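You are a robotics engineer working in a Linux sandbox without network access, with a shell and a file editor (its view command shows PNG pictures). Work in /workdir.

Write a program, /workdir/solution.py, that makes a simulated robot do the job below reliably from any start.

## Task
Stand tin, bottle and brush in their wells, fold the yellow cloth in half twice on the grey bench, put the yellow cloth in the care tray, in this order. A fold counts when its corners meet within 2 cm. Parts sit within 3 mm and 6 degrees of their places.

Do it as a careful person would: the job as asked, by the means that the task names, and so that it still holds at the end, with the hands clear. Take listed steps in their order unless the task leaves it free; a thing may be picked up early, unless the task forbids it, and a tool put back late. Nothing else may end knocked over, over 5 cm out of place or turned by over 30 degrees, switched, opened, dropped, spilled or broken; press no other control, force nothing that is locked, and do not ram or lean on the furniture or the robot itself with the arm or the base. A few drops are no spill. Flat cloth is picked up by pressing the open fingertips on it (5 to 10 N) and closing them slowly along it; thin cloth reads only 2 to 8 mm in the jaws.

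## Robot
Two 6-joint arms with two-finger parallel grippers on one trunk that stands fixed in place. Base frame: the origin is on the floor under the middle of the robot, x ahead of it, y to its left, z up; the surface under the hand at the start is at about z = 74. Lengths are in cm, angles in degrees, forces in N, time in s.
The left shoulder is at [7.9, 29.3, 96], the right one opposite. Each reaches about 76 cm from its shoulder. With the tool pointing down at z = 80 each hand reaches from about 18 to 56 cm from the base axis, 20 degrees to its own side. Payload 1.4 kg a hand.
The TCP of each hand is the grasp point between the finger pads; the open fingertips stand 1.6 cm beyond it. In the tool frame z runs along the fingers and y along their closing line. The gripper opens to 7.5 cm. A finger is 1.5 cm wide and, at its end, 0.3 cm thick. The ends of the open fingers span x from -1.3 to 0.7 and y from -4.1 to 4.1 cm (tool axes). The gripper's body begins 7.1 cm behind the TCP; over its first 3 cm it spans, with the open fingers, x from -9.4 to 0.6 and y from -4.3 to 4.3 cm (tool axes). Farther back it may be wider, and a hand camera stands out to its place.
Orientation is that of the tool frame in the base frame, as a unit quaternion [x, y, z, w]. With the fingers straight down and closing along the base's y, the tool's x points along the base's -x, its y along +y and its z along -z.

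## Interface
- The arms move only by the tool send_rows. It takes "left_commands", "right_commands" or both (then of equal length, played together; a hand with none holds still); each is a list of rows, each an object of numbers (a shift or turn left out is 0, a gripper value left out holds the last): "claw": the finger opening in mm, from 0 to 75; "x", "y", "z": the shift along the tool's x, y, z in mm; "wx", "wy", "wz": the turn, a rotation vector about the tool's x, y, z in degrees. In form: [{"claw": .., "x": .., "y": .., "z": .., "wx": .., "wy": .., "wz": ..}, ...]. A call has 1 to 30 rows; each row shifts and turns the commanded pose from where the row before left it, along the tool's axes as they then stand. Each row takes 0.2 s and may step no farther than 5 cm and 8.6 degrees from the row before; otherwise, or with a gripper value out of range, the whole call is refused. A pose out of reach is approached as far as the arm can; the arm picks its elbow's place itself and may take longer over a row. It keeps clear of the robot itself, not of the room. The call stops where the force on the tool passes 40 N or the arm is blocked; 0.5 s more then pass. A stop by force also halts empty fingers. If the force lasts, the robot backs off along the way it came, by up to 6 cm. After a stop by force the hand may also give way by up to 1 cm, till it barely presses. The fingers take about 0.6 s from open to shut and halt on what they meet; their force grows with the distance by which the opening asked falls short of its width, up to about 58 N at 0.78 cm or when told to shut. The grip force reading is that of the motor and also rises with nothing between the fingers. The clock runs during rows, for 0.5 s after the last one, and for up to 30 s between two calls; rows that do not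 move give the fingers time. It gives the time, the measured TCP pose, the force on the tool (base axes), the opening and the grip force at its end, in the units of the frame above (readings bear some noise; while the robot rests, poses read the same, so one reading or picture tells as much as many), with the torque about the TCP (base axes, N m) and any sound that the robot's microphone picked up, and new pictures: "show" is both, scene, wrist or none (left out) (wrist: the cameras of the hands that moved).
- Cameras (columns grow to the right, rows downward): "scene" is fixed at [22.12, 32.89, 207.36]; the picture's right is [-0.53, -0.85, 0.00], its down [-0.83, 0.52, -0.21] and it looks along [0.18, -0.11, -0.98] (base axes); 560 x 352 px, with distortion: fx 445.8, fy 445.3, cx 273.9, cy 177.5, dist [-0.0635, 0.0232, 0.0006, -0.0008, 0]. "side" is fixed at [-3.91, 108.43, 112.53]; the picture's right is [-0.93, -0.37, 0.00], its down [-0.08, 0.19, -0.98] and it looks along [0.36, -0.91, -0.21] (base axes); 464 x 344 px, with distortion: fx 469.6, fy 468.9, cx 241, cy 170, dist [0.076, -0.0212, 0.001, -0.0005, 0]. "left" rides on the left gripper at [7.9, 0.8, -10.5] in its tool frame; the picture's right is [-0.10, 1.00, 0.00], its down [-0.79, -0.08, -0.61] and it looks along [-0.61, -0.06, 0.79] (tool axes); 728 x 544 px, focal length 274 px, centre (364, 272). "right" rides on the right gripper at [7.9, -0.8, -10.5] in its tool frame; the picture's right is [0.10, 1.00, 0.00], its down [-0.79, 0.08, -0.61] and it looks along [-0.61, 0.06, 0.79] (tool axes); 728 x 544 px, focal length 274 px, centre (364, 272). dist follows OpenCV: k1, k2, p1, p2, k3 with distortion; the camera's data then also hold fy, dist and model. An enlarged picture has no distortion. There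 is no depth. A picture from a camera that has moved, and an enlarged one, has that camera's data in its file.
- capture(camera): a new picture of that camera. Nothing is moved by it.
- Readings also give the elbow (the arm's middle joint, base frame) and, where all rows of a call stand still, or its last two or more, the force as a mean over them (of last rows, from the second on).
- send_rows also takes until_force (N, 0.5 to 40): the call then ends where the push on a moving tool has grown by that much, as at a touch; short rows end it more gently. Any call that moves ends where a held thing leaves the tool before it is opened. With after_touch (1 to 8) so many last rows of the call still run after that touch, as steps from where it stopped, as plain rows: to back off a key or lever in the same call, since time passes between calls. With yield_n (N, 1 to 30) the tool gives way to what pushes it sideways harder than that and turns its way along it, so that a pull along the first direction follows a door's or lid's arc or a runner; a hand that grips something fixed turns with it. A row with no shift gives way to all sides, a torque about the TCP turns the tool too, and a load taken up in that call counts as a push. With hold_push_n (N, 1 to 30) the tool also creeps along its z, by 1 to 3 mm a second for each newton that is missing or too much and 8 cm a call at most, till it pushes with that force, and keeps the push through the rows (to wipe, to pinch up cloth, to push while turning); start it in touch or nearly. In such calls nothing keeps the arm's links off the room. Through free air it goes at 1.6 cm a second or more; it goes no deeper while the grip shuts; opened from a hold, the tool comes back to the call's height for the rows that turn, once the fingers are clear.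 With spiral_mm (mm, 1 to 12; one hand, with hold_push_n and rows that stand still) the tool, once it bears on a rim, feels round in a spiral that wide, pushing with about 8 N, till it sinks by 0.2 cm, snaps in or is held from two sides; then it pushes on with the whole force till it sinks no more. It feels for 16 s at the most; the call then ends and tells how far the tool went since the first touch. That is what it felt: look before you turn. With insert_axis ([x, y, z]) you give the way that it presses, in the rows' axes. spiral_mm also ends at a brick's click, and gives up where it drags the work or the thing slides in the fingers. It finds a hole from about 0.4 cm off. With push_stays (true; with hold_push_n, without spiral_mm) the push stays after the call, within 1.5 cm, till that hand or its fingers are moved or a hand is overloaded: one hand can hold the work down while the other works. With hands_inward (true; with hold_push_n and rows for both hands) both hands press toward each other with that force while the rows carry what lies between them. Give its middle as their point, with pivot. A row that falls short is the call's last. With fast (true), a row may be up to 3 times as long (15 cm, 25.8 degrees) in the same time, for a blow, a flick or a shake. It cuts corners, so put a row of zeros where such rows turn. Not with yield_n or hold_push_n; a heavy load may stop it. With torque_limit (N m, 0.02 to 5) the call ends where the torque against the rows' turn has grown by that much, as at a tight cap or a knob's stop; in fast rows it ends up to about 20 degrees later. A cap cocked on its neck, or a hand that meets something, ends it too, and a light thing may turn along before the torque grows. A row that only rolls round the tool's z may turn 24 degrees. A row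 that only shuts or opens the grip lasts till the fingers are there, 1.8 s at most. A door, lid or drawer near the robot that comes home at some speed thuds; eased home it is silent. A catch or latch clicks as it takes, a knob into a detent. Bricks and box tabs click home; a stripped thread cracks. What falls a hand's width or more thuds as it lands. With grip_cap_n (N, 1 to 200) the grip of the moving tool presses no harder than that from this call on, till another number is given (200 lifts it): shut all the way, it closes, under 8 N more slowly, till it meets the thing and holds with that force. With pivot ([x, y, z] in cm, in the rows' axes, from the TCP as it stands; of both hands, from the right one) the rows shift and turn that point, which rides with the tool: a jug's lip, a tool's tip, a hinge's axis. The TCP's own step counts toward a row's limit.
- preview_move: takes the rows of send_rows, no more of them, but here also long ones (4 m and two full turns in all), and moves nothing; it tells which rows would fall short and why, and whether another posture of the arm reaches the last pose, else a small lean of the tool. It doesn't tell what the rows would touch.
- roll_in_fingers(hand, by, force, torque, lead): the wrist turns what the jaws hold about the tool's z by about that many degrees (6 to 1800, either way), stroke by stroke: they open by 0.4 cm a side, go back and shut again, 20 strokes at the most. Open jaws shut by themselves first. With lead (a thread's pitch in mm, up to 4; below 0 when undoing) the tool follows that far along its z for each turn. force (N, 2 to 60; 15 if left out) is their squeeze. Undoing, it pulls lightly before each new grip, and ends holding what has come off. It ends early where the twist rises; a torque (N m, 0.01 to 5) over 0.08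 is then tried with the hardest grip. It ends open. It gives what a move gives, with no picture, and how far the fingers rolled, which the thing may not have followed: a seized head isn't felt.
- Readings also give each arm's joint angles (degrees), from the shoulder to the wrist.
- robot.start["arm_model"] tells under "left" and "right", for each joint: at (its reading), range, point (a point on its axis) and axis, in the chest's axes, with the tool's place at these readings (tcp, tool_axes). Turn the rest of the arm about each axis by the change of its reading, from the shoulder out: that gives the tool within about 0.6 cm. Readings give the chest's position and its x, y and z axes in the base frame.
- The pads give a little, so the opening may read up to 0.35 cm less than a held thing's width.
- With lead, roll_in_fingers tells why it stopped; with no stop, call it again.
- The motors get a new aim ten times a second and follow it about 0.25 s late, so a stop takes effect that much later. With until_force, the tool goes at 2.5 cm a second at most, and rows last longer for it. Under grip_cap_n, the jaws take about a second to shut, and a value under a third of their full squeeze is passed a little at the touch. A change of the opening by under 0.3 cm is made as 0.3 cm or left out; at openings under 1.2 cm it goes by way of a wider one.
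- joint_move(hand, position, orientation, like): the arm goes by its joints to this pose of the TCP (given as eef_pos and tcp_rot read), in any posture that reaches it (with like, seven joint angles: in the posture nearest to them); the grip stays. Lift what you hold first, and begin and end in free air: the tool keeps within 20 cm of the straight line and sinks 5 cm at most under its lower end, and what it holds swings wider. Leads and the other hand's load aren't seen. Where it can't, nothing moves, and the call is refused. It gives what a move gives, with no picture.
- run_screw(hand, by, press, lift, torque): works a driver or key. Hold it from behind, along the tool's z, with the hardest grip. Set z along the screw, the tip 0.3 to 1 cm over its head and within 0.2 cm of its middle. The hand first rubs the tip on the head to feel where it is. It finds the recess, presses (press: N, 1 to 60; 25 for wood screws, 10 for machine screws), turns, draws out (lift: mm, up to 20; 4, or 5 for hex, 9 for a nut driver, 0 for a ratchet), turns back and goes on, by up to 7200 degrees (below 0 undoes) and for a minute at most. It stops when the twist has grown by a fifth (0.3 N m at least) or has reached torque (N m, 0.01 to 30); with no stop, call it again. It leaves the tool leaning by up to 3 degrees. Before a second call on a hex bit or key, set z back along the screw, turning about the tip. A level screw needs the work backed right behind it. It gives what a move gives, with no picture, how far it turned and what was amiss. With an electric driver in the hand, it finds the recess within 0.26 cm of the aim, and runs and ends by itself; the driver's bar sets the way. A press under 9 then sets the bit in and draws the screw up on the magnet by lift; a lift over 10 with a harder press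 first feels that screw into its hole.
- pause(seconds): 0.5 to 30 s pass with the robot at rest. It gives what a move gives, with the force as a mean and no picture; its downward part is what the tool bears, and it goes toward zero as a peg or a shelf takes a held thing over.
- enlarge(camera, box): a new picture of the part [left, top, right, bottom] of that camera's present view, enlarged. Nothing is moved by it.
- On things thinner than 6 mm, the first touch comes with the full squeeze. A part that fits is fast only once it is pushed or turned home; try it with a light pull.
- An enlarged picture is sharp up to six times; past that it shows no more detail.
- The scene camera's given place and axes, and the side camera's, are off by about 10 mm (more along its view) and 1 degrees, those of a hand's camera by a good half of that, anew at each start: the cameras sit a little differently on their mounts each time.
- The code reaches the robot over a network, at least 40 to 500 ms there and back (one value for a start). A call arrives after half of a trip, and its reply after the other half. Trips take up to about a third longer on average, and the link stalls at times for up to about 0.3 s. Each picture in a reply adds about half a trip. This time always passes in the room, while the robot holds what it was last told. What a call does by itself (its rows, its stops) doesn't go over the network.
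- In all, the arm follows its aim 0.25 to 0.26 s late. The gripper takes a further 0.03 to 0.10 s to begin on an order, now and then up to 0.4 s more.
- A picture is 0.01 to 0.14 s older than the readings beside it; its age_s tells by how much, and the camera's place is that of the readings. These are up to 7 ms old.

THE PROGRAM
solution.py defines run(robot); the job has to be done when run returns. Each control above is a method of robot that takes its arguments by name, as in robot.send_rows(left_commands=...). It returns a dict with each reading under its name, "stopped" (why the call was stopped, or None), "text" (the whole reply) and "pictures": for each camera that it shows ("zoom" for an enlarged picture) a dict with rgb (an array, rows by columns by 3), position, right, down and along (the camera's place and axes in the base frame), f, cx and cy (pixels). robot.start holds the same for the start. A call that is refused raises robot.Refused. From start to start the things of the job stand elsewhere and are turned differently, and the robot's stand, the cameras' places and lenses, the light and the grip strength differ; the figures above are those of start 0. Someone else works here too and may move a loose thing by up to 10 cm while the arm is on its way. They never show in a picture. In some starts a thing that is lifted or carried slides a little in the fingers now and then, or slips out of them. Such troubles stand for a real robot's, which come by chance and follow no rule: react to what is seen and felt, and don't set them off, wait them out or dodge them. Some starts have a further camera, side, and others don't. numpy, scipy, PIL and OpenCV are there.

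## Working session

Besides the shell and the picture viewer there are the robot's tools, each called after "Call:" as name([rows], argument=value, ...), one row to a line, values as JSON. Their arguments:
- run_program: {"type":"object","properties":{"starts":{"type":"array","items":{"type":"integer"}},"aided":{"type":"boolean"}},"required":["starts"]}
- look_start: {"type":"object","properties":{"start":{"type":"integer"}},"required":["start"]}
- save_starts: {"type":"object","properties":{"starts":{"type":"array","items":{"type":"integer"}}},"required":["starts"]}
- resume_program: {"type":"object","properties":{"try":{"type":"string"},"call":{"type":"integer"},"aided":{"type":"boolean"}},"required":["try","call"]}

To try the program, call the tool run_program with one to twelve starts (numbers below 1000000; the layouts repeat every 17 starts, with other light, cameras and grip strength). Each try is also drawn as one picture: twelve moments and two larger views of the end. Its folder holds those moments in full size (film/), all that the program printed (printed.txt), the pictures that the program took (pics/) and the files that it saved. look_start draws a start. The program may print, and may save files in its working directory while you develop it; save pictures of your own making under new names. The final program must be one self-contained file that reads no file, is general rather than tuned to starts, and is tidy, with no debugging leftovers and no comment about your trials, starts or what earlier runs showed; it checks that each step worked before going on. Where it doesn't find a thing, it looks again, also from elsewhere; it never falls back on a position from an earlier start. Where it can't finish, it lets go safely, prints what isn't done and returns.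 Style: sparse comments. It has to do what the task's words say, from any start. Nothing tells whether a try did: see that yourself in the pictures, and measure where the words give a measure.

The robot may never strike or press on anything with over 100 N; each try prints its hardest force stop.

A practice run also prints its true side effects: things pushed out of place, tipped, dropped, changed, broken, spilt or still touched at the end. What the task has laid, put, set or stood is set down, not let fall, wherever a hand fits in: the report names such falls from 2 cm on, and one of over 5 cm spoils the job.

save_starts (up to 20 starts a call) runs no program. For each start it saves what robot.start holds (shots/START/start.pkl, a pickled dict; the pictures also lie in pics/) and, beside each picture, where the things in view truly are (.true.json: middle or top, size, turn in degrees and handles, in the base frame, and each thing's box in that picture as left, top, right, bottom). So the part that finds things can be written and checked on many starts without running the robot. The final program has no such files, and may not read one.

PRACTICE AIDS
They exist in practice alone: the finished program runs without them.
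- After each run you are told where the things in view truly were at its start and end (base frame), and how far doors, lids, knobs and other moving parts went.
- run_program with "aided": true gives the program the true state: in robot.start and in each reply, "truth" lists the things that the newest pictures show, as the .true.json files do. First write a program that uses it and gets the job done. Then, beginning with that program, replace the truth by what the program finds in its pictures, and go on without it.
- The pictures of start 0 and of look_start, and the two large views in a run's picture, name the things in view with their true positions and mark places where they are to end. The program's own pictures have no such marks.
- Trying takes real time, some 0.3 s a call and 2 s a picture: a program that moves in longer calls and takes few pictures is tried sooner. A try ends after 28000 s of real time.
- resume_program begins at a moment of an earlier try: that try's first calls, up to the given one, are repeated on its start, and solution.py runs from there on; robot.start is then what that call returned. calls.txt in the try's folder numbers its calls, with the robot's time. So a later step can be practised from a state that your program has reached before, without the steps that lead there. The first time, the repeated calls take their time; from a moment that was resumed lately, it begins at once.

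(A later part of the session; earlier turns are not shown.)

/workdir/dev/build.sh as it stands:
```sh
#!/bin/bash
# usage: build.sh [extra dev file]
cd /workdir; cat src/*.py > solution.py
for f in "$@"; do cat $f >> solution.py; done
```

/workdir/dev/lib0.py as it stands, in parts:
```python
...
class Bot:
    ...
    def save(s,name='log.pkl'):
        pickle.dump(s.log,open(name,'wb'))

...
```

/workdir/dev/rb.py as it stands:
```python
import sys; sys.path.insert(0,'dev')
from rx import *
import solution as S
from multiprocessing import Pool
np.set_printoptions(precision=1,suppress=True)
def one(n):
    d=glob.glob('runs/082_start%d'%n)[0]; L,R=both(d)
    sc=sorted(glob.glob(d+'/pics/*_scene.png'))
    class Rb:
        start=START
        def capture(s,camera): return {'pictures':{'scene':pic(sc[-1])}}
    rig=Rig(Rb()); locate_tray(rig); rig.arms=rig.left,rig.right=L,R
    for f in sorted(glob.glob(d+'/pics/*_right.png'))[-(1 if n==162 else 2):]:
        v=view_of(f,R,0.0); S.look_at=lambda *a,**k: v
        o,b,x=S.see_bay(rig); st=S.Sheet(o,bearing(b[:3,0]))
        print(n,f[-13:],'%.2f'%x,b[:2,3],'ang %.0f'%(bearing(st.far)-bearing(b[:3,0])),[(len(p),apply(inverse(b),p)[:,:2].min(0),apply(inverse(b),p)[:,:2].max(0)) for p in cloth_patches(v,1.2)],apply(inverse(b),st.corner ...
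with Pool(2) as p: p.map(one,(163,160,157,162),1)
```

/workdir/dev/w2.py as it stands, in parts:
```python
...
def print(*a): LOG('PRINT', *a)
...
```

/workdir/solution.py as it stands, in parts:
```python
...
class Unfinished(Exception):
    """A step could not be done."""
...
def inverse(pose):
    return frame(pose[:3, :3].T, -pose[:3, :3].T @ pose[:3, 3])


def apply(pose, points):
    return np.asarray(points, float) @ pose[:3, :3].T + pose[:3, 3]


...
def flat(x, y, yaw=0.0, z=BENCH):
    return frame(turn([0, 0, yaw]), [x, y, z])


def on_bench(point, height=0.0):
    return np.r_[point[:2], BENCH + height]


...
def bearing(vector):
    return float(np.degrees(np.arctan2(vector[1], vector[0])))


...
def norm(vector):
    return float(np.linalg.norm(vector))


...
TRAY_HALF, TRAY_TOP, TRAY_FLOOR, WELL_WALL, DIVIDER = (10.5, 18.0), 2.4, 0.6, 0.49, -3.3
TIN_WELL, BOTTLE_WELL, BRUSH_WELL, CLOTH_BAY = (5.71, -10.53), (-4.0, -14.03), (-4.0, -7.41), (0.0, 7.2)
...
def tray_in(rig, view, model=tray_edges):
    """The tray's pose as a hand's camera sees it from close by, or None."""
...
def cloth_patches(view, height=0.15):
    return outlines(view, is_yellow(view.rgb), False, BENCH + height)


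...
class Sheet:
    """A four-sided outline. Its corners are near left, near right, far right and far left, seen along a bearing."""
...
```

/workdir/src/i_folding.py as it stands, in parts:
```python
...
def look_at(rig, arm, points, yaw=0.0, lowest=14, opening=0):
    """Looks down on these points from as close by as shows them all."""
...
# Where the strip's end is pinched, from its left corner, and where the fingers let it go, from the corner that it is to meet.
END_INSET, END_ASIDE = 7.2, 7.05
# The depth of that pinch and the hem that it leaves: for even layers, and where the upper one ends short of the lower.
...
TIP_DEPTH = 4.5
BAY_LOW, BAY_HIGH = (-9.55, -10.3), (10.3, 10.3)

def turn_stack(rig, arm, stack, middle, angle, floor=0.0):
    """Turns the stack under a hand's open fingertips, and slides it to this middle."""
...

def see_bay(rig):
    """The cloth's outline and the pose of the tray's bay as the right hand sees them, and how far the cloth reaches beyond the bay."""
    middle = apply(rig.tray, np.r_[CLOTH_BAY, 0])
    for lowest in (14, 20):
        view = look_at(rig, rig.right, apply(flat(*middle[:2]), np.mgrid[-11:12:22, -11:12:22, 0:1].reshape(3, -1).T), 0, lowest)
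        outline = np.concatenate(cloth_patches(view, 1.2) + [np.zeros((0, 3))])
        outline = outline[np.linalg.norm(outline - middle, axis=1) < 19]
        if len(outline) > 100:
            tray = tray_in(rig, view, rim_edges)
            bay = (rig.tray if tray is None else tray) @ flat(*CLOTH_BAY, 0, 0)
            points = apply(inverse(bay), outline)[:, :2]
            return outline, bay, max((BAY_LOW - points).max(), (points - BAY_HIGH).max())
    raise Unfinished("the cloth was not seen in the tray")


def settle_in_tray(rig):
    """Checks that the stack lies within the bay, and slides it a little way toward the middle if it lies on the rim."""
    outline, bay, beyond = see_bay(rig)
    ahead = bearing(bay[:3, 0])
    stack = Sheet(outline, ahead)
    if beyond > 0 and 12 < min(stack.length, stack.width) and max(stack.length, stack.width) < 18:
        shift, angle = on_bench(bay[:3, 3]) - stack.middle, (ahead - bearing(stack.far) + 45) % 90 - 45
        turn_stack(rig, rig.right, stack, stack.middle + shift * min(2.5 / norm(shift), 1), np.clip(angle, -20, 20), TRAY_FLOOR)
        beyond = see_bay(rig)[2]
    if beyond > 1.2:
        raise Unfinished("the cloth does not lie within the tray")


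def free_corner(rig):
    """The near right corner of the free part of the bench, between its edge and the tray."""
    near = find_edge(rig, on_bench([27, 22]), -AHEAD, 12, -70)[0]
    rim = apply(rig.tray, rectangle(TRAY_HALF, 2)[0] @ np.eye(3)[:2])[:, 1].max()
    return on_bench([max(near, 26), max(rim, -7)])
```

```bash
cd /workdir && python3 - <<'E'
p='src/i_folding.py'; s=open(p).read()
def rep(a,b):
    global s
    assert s.count(a)==1,a
    s=s.replace(a,b)
a=s.index('def see_bay'); b=s.index('def free_corner')
s=s[:a]+'''def see_bay(rig):
    """The cloth's outline and the pose of the tray's bay in one view of the right hand, and how far the cloth reaches beyond the bay."""
    middle = apply(rig.tray, np.r_[CLOTH_BAY, 0])
    for yaw, lowest in ((0, 14), (0, 20), (-20, 17), (20, 20)):
        view = look_at(rig, rig.right, apply(flat(*middle[:2]), np.mgrid[-11:12:22, -11:12:22, 0:1].reshape(3, -1).T), yaw, lowest)
        outline = np.concatenate(cloth_patches(view, 1.2) + [np.zeros((0, 3))])
        outline, tray = outline[np.linalg.norm(outline - middle, axis=1) < 19], tray_in(rig, view, rim_edges)
        if len(outline) > 100 and tray is not None:
            bay = tray @ flat(*CLOTH_BAY, 0, 0)
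            points = apply(inverse(bay), outline)[:, :2]
            return outline, bay, max((BAY_LOW - points).max(), (points - BAY_HIGH).max())
    raise Unfinished("the cloth was not seen in the tray")


def settle_in_tray(rig):
    """Checks that the stack lies within the bay, and slides it a little way toward the middle if it lies on the rim."""
    outline, bay, beyond = see_bay(rig)
    ahead = bearing(bay[:3, 0])
    stack = Sheet(outline, ahead)
    if beyond > 0 and 12 < min(stack.length, stack.width) and max(stack.length, stack.width) < 18:
        shift, angle = on_bench(bay[:3, 3]) - stack.middle, (ahead - bearing(stack.far) + 45) % 90 - 45
        turn_stack(rig, rig.right, stack, stack.middle + shift * min(2.5 / norm(shift), 1), np.clip(angle, -20, 20), TRAY_FLOOR)
        beyond = see_bay(rig)[2]
    if beyond > 0.8:
        raise Unfinished("the cloth does not lie within the tray")


'''+s[b:]
rep('(-9.55, -10.3), (10.3, 10.3)','(-10.0, -10.8), (10.8, 10.8)')
rep('END_INSET, END_ASIDE = 7.2, 7.05','END_INSET, END_ASIDE = 7.2, 6.95')
open(p,'w').write(s)
E
dev/build.sh; python3 dev/undef.py | grep -v "unused local"; sed -n '/^def tray_in/,/^def [a-z_]*(/p' solution.py
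sed -i 's/o,b,x=S.see_bay(rig); st.*/print(n,f[-13:],S.tray_in(rig,v,rim_edges) is None); continue/; s/(163,160,157,162)/(163,160,157,162,156,158,159,161,164,165,166)/; s/\[-(1 if n==162 else 2):\]/[-(2 if n in (163,160,157) else 1):]/' dev/rb.py; timeout 30 python3 dev/rb.py
```

```text
unused globals ['run']
stored never read set()
max line 140
def tray_in(rig, view, model=tray_edges):
    """The tray's pose as a hand's camera sees it from close by, or None."""
    eye = apply(inverse(rig.tray), view.pose[:3, 3])

    def best_from(guess):
        starts = [guess @ flat(*step * axis, 0, 0) for axis in np.eye(2) for step in (-1.2, -0.6, 0.6, 1.2)] + [guess]
        return max((Fit(view, start, model, [0.7, 0.7, 1, 0.5, 0.5, 0.3], (12, 8, 5, 3, 3), eye) for start in starts),
                   key=lambda fit: fit.hits)

    fit = best_from(rig.tray)
    if fit.share < 0.75:
        guess = align_tray(view, rig.tray, np.zeros(3), np.array([0.2, 0.2, 4, 2, 2, 0.1]))
        fit = max(fit, best_from(guess), key=lambda fit: fit.hits)
    if fit.hits < 40 or fit.share < 0.55:
        return None
    if norm((fit.pose - rig.tray)[:2, 3]) > 0.9:
        rig.tray = flat(*fit.pose[:2, 3], bearing(fit.pose[:3, 0]))
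    return fit.pose


# Poses for calibration: the tool's place from the tray's middle, its yaw, lean and roll.
SURVEY = {
    "right": [(-8, -5, 20, 10, 25, 0), (-5, -12, 15, 65, 15, 8), (4, -6, 15, 5, 25, -8), (-6, 4, 15, -35, 20, 0),
              (-12, -8, 14, 15, 35, 0), (0, -6, 14, -10, 0, 0), (-4, -6, 17, 40, 30, -6), (-8, -2, 15, -15, 20, 8)],
    "left": [(-6, 8, 20, -55, 30, 0), (-12, 10, 14, -30, 35, 8), (2, 12, 14, -100, 25, -8), (-14, -2, 15, 0, 25, 0),
             (-2, 22, 12, -85, 30, 0), (-12, 16, 11, -10, 5, 0), (-6, 10, 16, -70, 30, 6), (-10, 6, 14, -20, 25, -6)],
}


def survey(rig, arm):
```

```bash
cd /workdir && sed -i 's/is None); continue/is None,flush=True); continue/; s/(163,160,157,162,156,158,159,161,164,165,166)/(163,156,158,159,161,164)/' dev/rb.py; timeout 22 python3 dev/rb.py
```

```text
156 406_right.png False
163 465_right.png False
158 366_right.png False
163 482_right.png True
159 411_right.png False
161 412_right.png False
164 407_right.png False
```

```bash
cd /workdir && dev/build.sh && rm -rf bak/src_za && cp -r src bak/src_za && python3 -c "import ast;ast.parse(open('solution.py').read())" && grep -c "" solution.py && grep -n "STATES\|open(\|pickle" solution.py
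```

```text
2093
```

Call:
run_program(starts=[167,168,169,170,171,172,173,174,175,176])

```text
start 167: the program ran to its end; ended at 490 s after 338 calls; force stops 0; side effects: none; picture: runs/083_start167/film.png
truly, at the start (base frame, cm): green wax tin middle [34.4, -5.9, 75.2], turned -117.0 degrees; wooden polishing brush middle [36.1, -17.8, 75.4], turned -19.0 degrees; leather cream bottle middle [37.7, -32.2, 77.4], turned -96.0 degrees; yellow cloth middle [48.2, 19.6, 74.1], its own corners [[31.8, 34.5, 74.1], [33.3, 4.3, 74.1], [63.7, 5.2, 74.1], [62.1, 35.5, 74.1]], 100% lying open; grey bench top [68.7, -4.7, 74.0], turned -90.0 degrees; care tray top [52.5, -12.0, 74.6], turned -90.0 degrees; wooden care tray middle [52.5, -19.2, 75.2], turned -90.0 degrees
truly, at the end (base frame, cm): green wax tin middle [58.0, -29.7, 75.8], turned -156.0 degrees; wooden polishing brush middle [48.5, -26.6, 76.0], turned -90.0 degrees; leather cream bottle middle [48.5, -33.3, 78.0], turned -98.0 degrees; yellow cloth middle [52.4, -12.3, 75.2], its own corners [[45.1, -5.2, 74.9], [46.0, -4.4, 75.8], [45.6, -5.2, 75.8], [45.2, -5.2, 74.7]], 26% lying open; grey bench top [68.7, -4.7, 74.0], turned -90.0 degrees; care tray top [52.5, -12.0, 74.6], turned -90.0 degrees; white charger middle [22.7, 86.8, 86.6], turned -90.0 degrees; wooden care tray middle [52.5, -19.2, 75.2], turned -90.0 degrees
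All steps are done.

start 168: the program ran to its end; ended at 502 s after 354 calls; force stops 0; side effects: none; picture: runs/083_start168/film.png
truly, at the start (base frame, cm): green wax tin middle [32.6, -10.8, 75.2], turned -93.0 degrees; wooden polishing brush middle [34.5, -19.2, 75.4], turned -69.0 degrees; leather cream bottle middle [37.6, -32.3, 77.4], turned -64.0 degrees; yellow cloth middle [47.9, 20.5, 74.1], its own corners [[33.9, 37.7, 74.1], [30.8, 7.7, 74.1], [60.9, 3.9, 74.1], [64.1, 34.0, 74.1]], 100% lying open; grey bench top [68.7, -4.7, 74.0], turned -90.0 degrees; care tray top [52.5, -12.0, 74.6], turned -90.0 degrees; wooden care tray middle [52.5, -19.2, 75.2], turned -90.0 degrees
truly, at the end (base frame, cm): green wax tin middle [58.1, -29.8, 75.8], turned -125.0 degrees; wooden polishing brush middle [48.4, -26.6, 76.0], turned -90.0 degrees; leather cream bottle middle [48.5, -33.1, 78.0], turned -65.0 degrees; yellow cloth middle [52.6, -14.2, 75.2], its own corners [[44.7, -7.6, 74.9], [45.5, -6.6, 75.5], [45.1, -7.5, 75.6], [45.1, -7.9, 74.7]], 26% lying open; grey bench top [68.7, -4.7, 74.0], turned -90.0 degrees; care tray top [52.5, -12.0, 74.6], turned -90.0 degrees; glue brush middle [9.2, 75.6, 76.3], turned -170.0 degrees; white charger middle [22.7, 86.8, 86.6], turned -90.0 degrees; wooden care tray middle [52.5, -19.2, 75.2], turned -90.0 degrees
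All steps are done.

start 169: the program ran to its end; ended at 474 s after 349 calls; force stops 0; side effects: none; picture: runs/083_start169/film.png
truly, at the start (base frame, cm): green wax tin middle [40.1, -14.1, 75.2], turned -82.0 degrees; wooden polishing brush middle [39.8, -29.2, 75.4], turned -110.0 degrees; leather cream bottle middle [41.8, -39.3, 77.4], turned -67.0 degrees; yellow cloth middle [57.4, 11.6, 74.1], its own corners [[41.8, 27.4, 74.1], [41.7, -2.9, 74.1], [72.0, -3.6, 74.1], [72.2, 26.6, 74.1]], 100% lying open; grey bench top [73.7, -14.7, 74.0], turned -90.0 degrees; care tray top [57.5, -22.0, 74.6], turned -90.0 degrees; wooden care tray middle [57.5, -29.2, 75.2], turned -90.0 degrees
truly, at the end (base frame, cm): green wax tin middle [63.1, -39.7, 75.8], turned -112.0 degrees; wooden polishing brush middle [53.6, -36.6, 76.0], turned -90.0 degrees; leather cream bottle middle [53.5, -43.3, 78.0], turned -68.0 degrees; yellow cloth middle [57.1, -21.9, 75.1], its own corners [[50.6, -14.2, 74.8], [49.2, -15.7, 75.3], [49.1, -16.0, 75.5], [49.3, -14.7, 74.7]], 28% lying open; grey bench top [73.7, -14.7, 74.0], turned -90.0 degrees; care tray top [57.5, -22.0, 74.6], turned -90.0 degrees; glue brush middle [14.2, 65.6, 76.3], turned -170.0 degrees; white charger middle [27.7, 76.8, 86.6], turned -90.0 degrees; crusted glue pot middle [-8.1, 74.6, 81.3], turned 180.0 degrees; glue-caked board middle [-8.3, 74.6, 77.0], turned -179.0 degrees; wooden care tray middle [57.5, -29.2, 75.2], turned -90.0 degrees
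All steps are done.

start 170: the program ran to its end; ended at 562 s after 377 calls; force stops 0; side effects: none; picture: runs/083_start170/film.png
truly, at the start (base frame, cm): green wax tin middle [28.4, 0.7, 75.2], turned -108.0 degrees; wooden polishing brush middle [29.3, -17.4, 75.4], turned 47.0 degrees; leather cream bottle middle [30.2, -25.4, 77.4], turned -87.0 degrees; yellow cloth middle [41.6, 27.6, 74.1], its own corners [[28.5, 45.5, 74.1], [23.9, 15.6, 74.1], [53.9, 10.4, 74.1], [58.4, 40.3, 74.1]], 100% lying open; grey bench top [63.8, 0.3, 74.0], turned -90.0 degrees; care tray top [47.5, -7.0, 74.6], turned -90.0 degrees; wooden care tray middle [47.5, -14.2, 75.2], turned -90.0 degrees
truly, at the end (base frame, cm): green wax tin middle [53.3, -24.6, 75.8], turned -159.0 degrees; wooden polishing brush middle [43.4, -21.7, 76.0], turned 90.0 degrees; leather cream bottle middle [43.4, -28.2, 78.0], turned -119.0 degrees; yellow cloth middle [46.2, -8.4, 75.2], its own corners [[37.7, -3.6, 75.9], [38.0, -2.2, 75.8], [37.9, -3.2, 76.1], [37.7, -3.1, 75.3]], 27% lying open; grey bench top [63.8, 0.3, 74.0], turned -90.0 degrees; care tray top [47.5, -7.0, 74.6], turned -90.0 degrees; glue brush middle [4.2, 80.6, 76.3], turned -170.0 degrees; white charger middle [17.7, 91.8, 86.6], turned -90.0 degrees; wooden care tray middle [47.5, -14.2, 75.2], turned -90.0 degrees
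Not done: put the cloth in the tray (the cloth does not lie within the tray).

start 171: the program ran to its end; ended at 511 s after 332 calls; force stops 0; side effects: none; picture: runs/083_start171/film.png
truly, at the start (base frame, cm): green wax tin middle [38.7, -9.0, 75.2], turned -86.0 degrees; wooden polishing brush middle [40.3, -30.0, 75.4], turned 2.0 degrees; leather cream bottle middle [38.3, -39.3, 77.4], turned -66.0 degrees; yellow cloth middle [53.2, 15.3, 74.1], its own corners [[37.3, 30.7, 74.1], [37.8, 0.5, 74.1], [68.2, 0.4, 74.1], [67.6, 30.7, 74.1]], 100% lying open; grey bench top [73.7, -9.7, 74.0], turned -90.0 degrees; care tray top [57.5, -17.0, 74.6], turned -90.0 degrees; wooden care tray middle [57.5, -24.2, 75.2], turned -90.0 degrees
truly, at the end (base frame, cm): green wax tin middle [63.1, -34.7, 75.8], turned -126.0 degrees; wooden polishing brush middle [53.6, -31.5, 76.0], turned -90.0 degrees; leather cream bottle middle [53.4, -38.2, 78.0], turned -58.0 degrees; yellow cloth middle [56.9, -17.2, 75.1], its own corners [[50.5, -9.5, 74.9], [50.7, -9.2, 75.4], [49.8, -9.9, 75.5], [51.1, -9.3, 74.7]], 27% lying open; grey bench top [73.7, -9.7, 74.0], turned -90.0 degrees; care tray top [57.5, -17.0, 74.6], turned -90.0 degrees; glue brush middle [14.2, 70.6, 76.3], turned -170.0 degrees; white charger middle [27.7, 81.8, 86.6], turned -90.0 degrees; crusted glue pot middle [-8.1, 79.6, 81.3], turned 180.0 degrees; glue-caked board middle [-8.3, 79.6, 77.0], turned -179.0 degrees
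All steps are done.

start 172: the program ran to its end; ended at 523 s after 360 calls; force stops 0; side effects: none; picture: runs/083_start172/film.png
truly, at the start (base frame, cm): green wax tin middle [35.9, -5.9, 75.2], turned -87.0 degrees; wooden polishing brush middle [34.9, -18.1, 75.4], turned 150.0 degrees; leather cream bottle middle [33.8, -34.1, 77.4], turned -108.0 degrees; yellow cloth middle [53.1, 21.5, 74.1], its own corners [[38.0, 37.8, 74.1], [36.9, 7.5, 74.1], [67.3, 5.8, 74.1], [68.4, 36.1, 74.1]], 100% lying open; grey bench top [68.7, -4.7, 74.0], turned -90.0 degrees; care tray top [52.5, -12.0, 74.6], turned -90.0 degrees; wooden care tray middle [52.5, -19.2, 75.2], turned -90.0 degrees
truly, at the end (base frame, cm): green wax tin middle [58.1, -29.8, 75.8], turned -117.0 degrees; wooden polishing brush middle [48.5, -26.6, 76.0], turned 90.0 degrees; leather cream bottle middle [48.5, -33.2, 78.0], turned -108.0 degrees; yellow cloth middle [51.8, -11.7, 75.0], its own corners [[46.1, -3.7, 74.8], [45.5, -4.5, 75.4], [45.3, -4.6, 75.8], [43.9, -3.7, 74.8]], 28% lying open; grey bench top [68.7, -4.7, 74.0], turned -90.0 degrees; care tray top [52.5, -12.0, 74.6], turned -90.0 degrees; white charger middle [22.7, 86.8, 86.6], turned -90.0 degrees; wooden care tray middle [52.5, -19.2, 75.2], turned -90.0 degrees
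All steps are done.

start 173: the program ran to its end; ended at 554 s after 400 calls; force stops 0; side effects: none; picture: runs/083_start173/film.png
truly, at the start (base frame, cm): green wax tin middle [37.1, -15.5, 75.2], turned -101.0 degrees; wooden polishing brush middle [39.1, -28.6, 75.4], turned -126.0 degrees; leather cream bottle middle [42.6, -36.1, 77.4], turned -73.0 degrees; yellow cloth middle [54.0, 18.8, 74.1], its own corners [[37.0, 33.1, 74.1], [39.7, 2.9, 74.1], [70.0, 5.0, 74.1], [67.3, 35.2, 74.1]], 100% lying open; grey bench top [73.7, -9.7, 74.0], turned -90.0 degrees; care tray top [57.5, -17.0, 74.6], turned -90.0 degrees
truly, at the end (base frame, cm): green wax tin middle [63.1, -34.8, 75.8], turned -132.0 degrees; wooden polishing brush middle [53.6, -31.5, 76.0], turned -90.0 degrees; leather cream bottle middle [53.6, -38.2, 78.0], turned -54.0 degrees; yellow cloth middle [58.1, -16.9, 75.1], its own corners [[51.2, -9.6, 74.9], [51.1, -9.9, 75.4], [51.0, -10.5, 75.6], [50.4, -9.6, 74.7]], 27% lying open; grey bench top [73.7, -9.7, 74.0], turned -90.0 degrees; care tray top [57.5, -17.0, 74.6], turned -90.0 degrees; glue brush middle [14.2, 70.6, 76.3], turned -170.0 degrees; white charger middle [27.7, 81.8, 86.6], turned -90.0 degrees; wooden care tray middle [57.5, -24.2, 75.2], turned -90.0 degrees
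All steps are done.

start 174: the program ran to its end; ended at 501 s after 372 calls; force stops 0; side effects: none; picture: runs/083_start174/film.png
truly, at the start (base frame, cm): green wax tin middle [39.8, -11.7, 75.2], turned -80.0 degrees; wooden polishing brush middle [40.3, -25.4, 75.4], turned -136.0 degrees; leather cream bottle middle [42.4, -36.7, 77.4], turned -73.0 degrees; yellow cloth middle [53.2, 19.4, 74.1], its own corners [[37.5, 35.1, 74.1], [37.6, 4.8, 74.1], [67.9, 4.3, 74.1], [67.9, 34.5, 74.1]], 100% lying open; grey bench top [73.7, -9.7, 74.0], turned -90.0 degrees; care tray top [57.5, -17.0, 74.6], turned -90.0 degrees; wooden care tray middle [57.5, -24.2, 75.2], turned -90.0 degrees
truly, at the end (base frame, cm): green wax tin middle [63.2, -34.7, 75.8], turned -109.0 degrees; wooden polishing brush middle [53.5, -31.4, 76.0], turned -90.0 degrees; leather cream bottle middle [53.4, -38.3, 78.0], turned -74.0 degrees; yellow cloth middle [57.1, -16.2, 75.1], its own corners [[49.4, -9.3, 74.8], [49.8, -9.6, 75.6], [49.8, -10.2, 75.8], [49.1, -9.6, 74.7]], 26% lying open; grey bench top [73.7, -9.7, 74.0], turned -90.0 degrees; care tray top [57.5, -17.0, 74.6], turned -90.0 degrees; glue brush middle [14.2, 70.6, 76.3], turned -170.0 degrees; white charger middle [27.7, 81.8, 86.6], turned -90.0 degrees; crusted glue pot middle [-8.1, 79.6, 81.3], turned 180.0 degrees; glue-caked board middle [-8.3, 79.6, 77.0], turned -179.0 degrees
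All steps are done.

start 175: the program ran to its end; ended at 499 s after 335 calls; force stops 0; side effects: none; picture: runs/083_start175/film.png
truly, at the start (base frame, cm): green wax tin middle [39.3, -16.3, 75.2], turned -105.0 degrees; wooden polishing brush middle [40.0, -29.9, 75.4], turned 47.0 degrees; leather cream bottle middle [40.9, -39.4, 77.4], turned -84.0 degrees; yellow cloth middle [54.2, 11.4, 74.1], its own corners [[38.5, 27.1, 74.1], [38.6, -3.2, 74.1], [69.0, -3.6, 74.1], [68.8, 26.6, 74.1]], 100% lying open; grey bench top [73.8, -9.7, 74.0], turned -90.0 degrees; care tray top [57.5, -17.0, 74.6], turned -90.0 degrees; wooden care tray middle [57.5, -24.2, 75.2], turned -90.0 degrees
truly, at the end (base frame, cm): green wax tin middle [63.1, -34.8, 75.8], turned -133.0 degrees; wooden polishing brush middle [53.4, -31.5, 76.0], turned 90.0 degrees; leather cream bottle middle [53.5, -38.2, 78.0], turned -84.0 degrees; yellow cloth middle [58.9, -17.0, 75.1], its own corners [[52.9, -8.6, 74.9], [53.6, -8.9, 75.1], [53.2, -9.3, 75.5], [52.7, -8.6, 74.7]], 26% lying open; grey bench top [73.8, -9.7, 74.0], turned -90.0 degrees; care tray top [57.5, -17.0, 74.6], turned -90.0 degrees; glue brush middle [14.2, 70.6, 76.3], turned -170.0 degrees; white charger middle [27.7, 81.8, 86.6], turned -90.0 degrees; crusted glue pot middle [-8.1, 79.6, 81.3], turned 180.0 degrees; glue-caked board middle [-8.3, 79.6, 77.0], turned -179.0 degrees; wooden care tray middle [57.5, -24.2, 75.2], turned -90.0 degrees
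All steps are done.

start 176: the program ran to its end; ended at 518 s after 349 calls; force stops 0; side effects: none; picture: runs/083_start176/film.png
truly, at the start (base frame, cm): green wax tin middle [35.3, -5.2, 75.2], turned -113.0 degrees; wooden polishing brush middle [34.1, -18.5, 75.4], turned -114.0 degrees; leather cream bottle middle [36.0, -28.0, 77.4], turned -86.0 degrees; yellow cloth middle [53.0, 25.0, 74.1], its own corners [[33.6, 35.8, 74.1], [42.0, 6.7, 74.1], [71.3, 14.5, 74.1], [63.0, 43.6, 74.1]], 100% lying open; grey bench top [68.8, 0.3, 74.0], turned -90.0 degrees; care tray top [52.5, -7.0, 74.6], turned -90.0 degrees; wooden care tray middle [52.5, -14.2, 75.2], turned -90.0 degrees
truly, at the end (base frame, cm): green wax tin middle [58.1, -24.7, 75.8], turned -139.0 degrees; wooden polishing brush middle [48.5, -21.6, 76.0], turned -90.0 degrees; leather cream bottle middle [48.5, -28.3, 78.0], turned -86.0 degrees; yellow cloth middle [51.2, -7.1, 75.2], its own corners [[42.7, -1.5, 75.0], [43.4, -0.8, 75.5], [43.4, -1.7, 75.6], [42.7, -1.3, 74.8]], 27% lying open; grey bench top [68.8, 0.3, 74.0], turned -90.0 degrees; care tray top [52.5, -7.0, 74.6], turned -90.0 degrees; glue brush middle [9.2, 80.6, 76.3], turned -170.0 degrees; white charger middle [22.7, 91.8, 86.6], turned -90.0 degrees
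All steps are done.
```

```bash
cd /workdir && python3 - <<'E'
import numpy as np, itertools, glob
from PIL import Image
D={167:((52.5,-19.2),[[45.1,-5.2,74.9],[46.0,-4.4,75.8],[45.6,-5.2,75.8],[45.2,-5.2,74.7]],[(58.0,-29.7),(48.5,-26.6),(48.5,-33.3)]),
168:((52.5,-19.2),[[44.7,-7.6,74.9],[45.5,-6.6,75.5],[45.1,-7.5,75.6],[45.1,-7.9,74.7]],[(58.1,-29.8),(48.4,-26.6),(48.5,-33.1)]),
169:((57.5,-29.2),[[50.6,-14.2,74.8],[49.2,-15.7,75.3],[49.1,-16.0,75.5],[49.3,-14.7,74.7]],[(63.1,-39.7),(53.6,-36.6),(53.5,-43.3)]),
170:((47.5,-14.2),[[37.7,-3.6,75.9],[38.0,-2.2,75.8],[37.9,-3.2,76.1],[37.7,-3.1,75.3]],[(53.3,-24.6),(43.4,-21.7),(43.4,-28.2)]),
171:((57.5,-24.2),[[50.5,-9.5,74.9],[50.7,-9.2,75.4],[49.8,-9.9,75.5],[51.1,-9.3,74.7]],[(63.1,-34.7),(53.6,-31.5),(53.4,-38.2)]),
172:((52.5,-19.2),[[46.1,-3.7,74.8],[45.5,-4.5,75.4],[45.3,-4.6,75.8],[43.9,-3.7,74.8]],[(58.1,-29.8),(48.5,-26.6),(48.5,-33.2)]),
173:((57.5,-24.2),[[51.2,-9.6,74.9],[51.1,-9.9,75.4],[51.0,-10.5,75.6],[50.4,-9.6,74.7]],[(63.1,-34.8),(53.6,-31.5),(53.6,-38.2)]),
174:((57.5,-24.2),[[49.4,-9.3,74.8],[49.8,-9.6,75.6],[49.8,-10.2,75.8],[49.1,-9.6,74.7]],[(63.2,-34.7),(53.5,-31.4),(53.4,-38.3)]),
175:((57.5,-24.2),[[52.9,-8.6,74.9],[53.6,-8.9,75.1],[53.2,-9.3,75.5],[52.7,-8.6,74.7]],[(63.1,-34.8),(53.4,-31.5),(53.5,-38.2)]),
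176:((52.5,-14.2),[[42.7,-1.5,75.0],[43.4,-0.8,75.5],[43.4,-1.7,75.6],[42.7,-1.3,74.8]],[(58.1,-24.7),(48.5,-21.6),(48.5,-28.3)])}
W=np.array([(5.71,-10.53),(-4,-7.41),(-4,-14.03)])
for n,(t,c,p) in D.items():
    c=np.array(c); print(n,'corners %.2f'%max(np.linalg.norm(a-b) for a,b in itertools.combinations(c,2)),'parts',np.round(np.linalg.norm(np.array(p)-t-W,axis=1),2))
ims=[Image.open(sorted(glob.glob('runs/083_start%d/pics/*_right.png'%n))[-1]).convert('RGB').resize((485,362)) for n in D]
ims+=[Image.open(f).convert('RGB').resize((485,362)) for f in sorted(glob.glob('runs/083_start170/pics/*_right.png'))[-3:-1]]
Image.fromarray(np.concatenate([np.concatenate([np.array(i) for i in ims[k:k+4]],1) for k in (0,4,8)],0)).save('t1.png')
E
cat src/*.py | cmp - solution.py && echo plain; ls runs/083_start170/pics | grep png | tail -5
```

```text
167 corners 1.58 parts [0.21 0.01 0.07]
168 corners 1.58 parts [0.13 0.1  0.13]
169 corners 2.45 parts [0.11 0.1  0.07]
170 corners 1.44 parts [0.16 0.13 0.1 ]
171 corners 1.64 parts [0.11 0.15 0.1 ]
172 corners 2.20 parts [0.13 0.01 0.03]
173 corners 1.41 parts [0.13 0.15 0.1 ]
174 corners 1.44 parts [0.03 0.21 0.12]
175 corners 1.17 parts [0.13 0.15 0.03]
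176 corners 1.14 parts [0.11 0.01 0.07]
plain
357_left.png
384_zoom.png
388_right.png
393_right.png
422_right.png
```

View /workdir/t1.png

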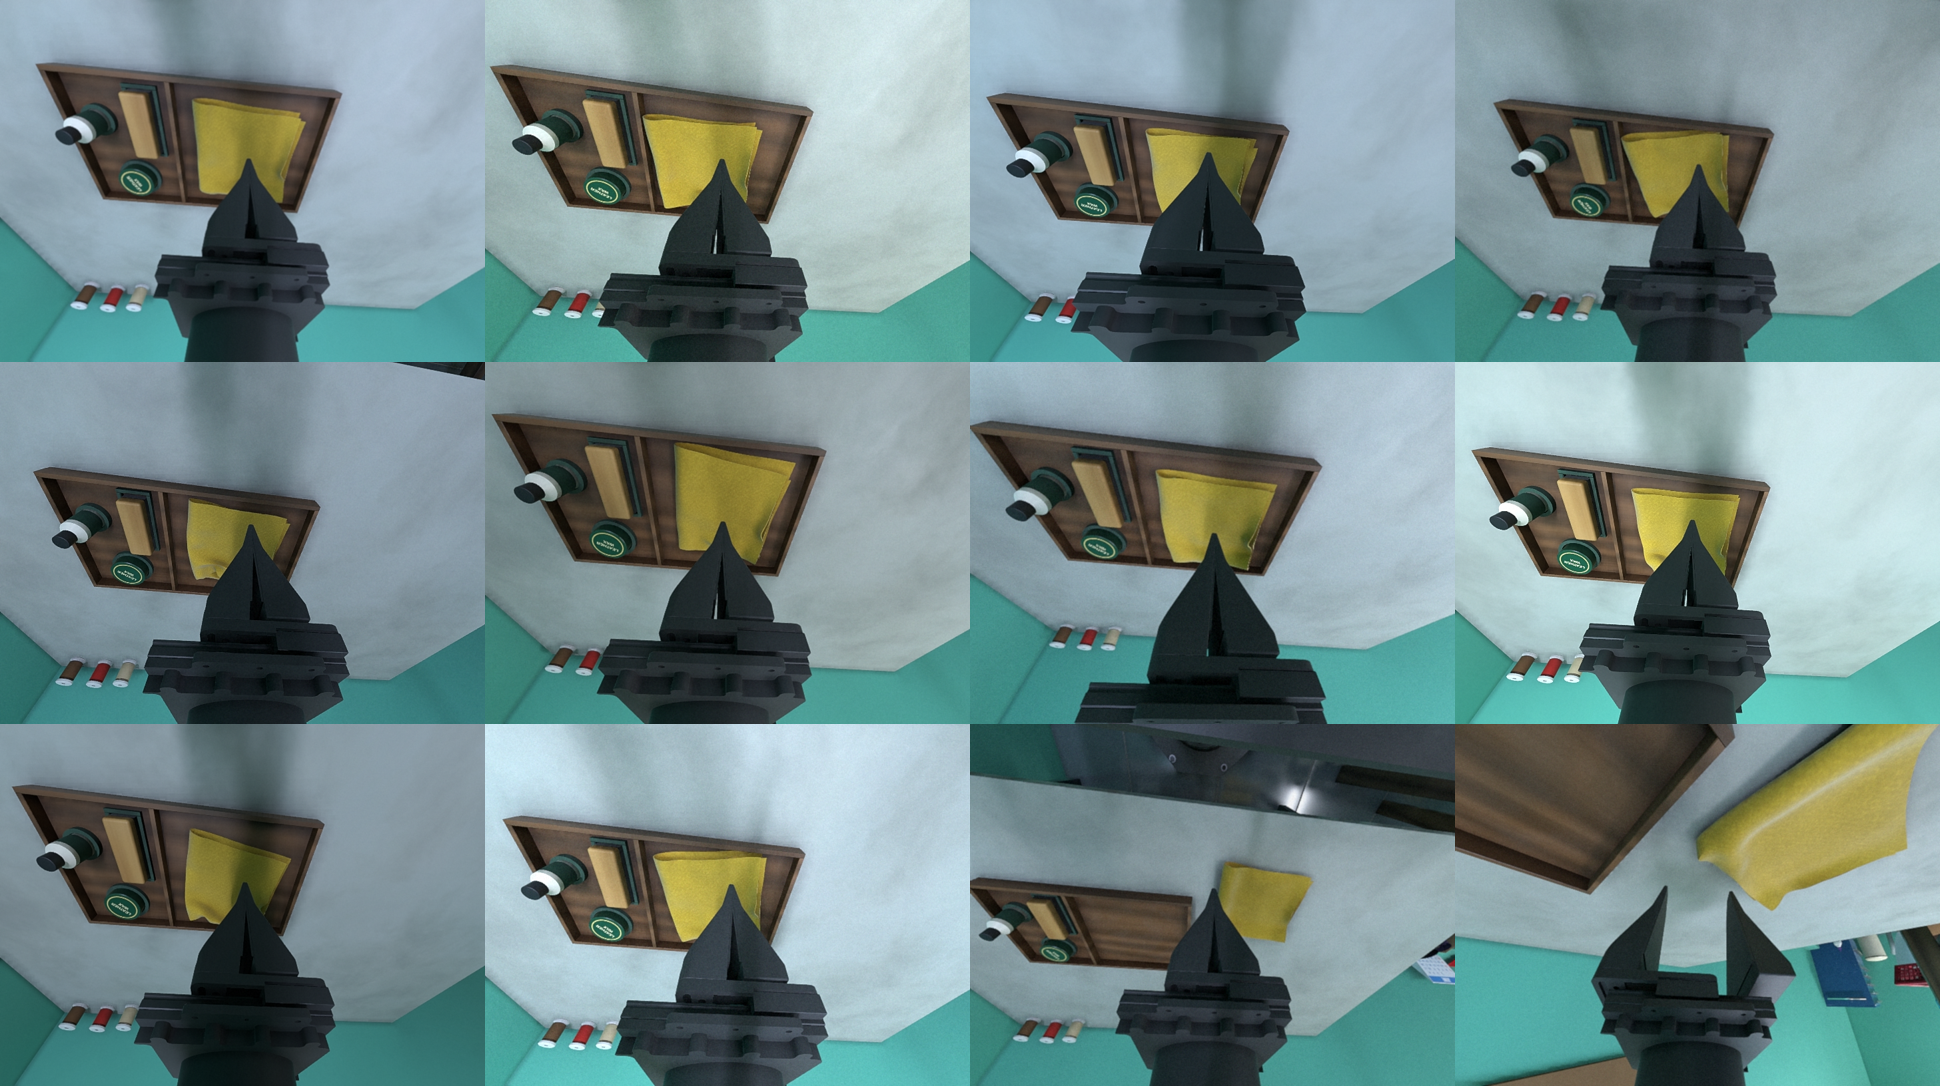

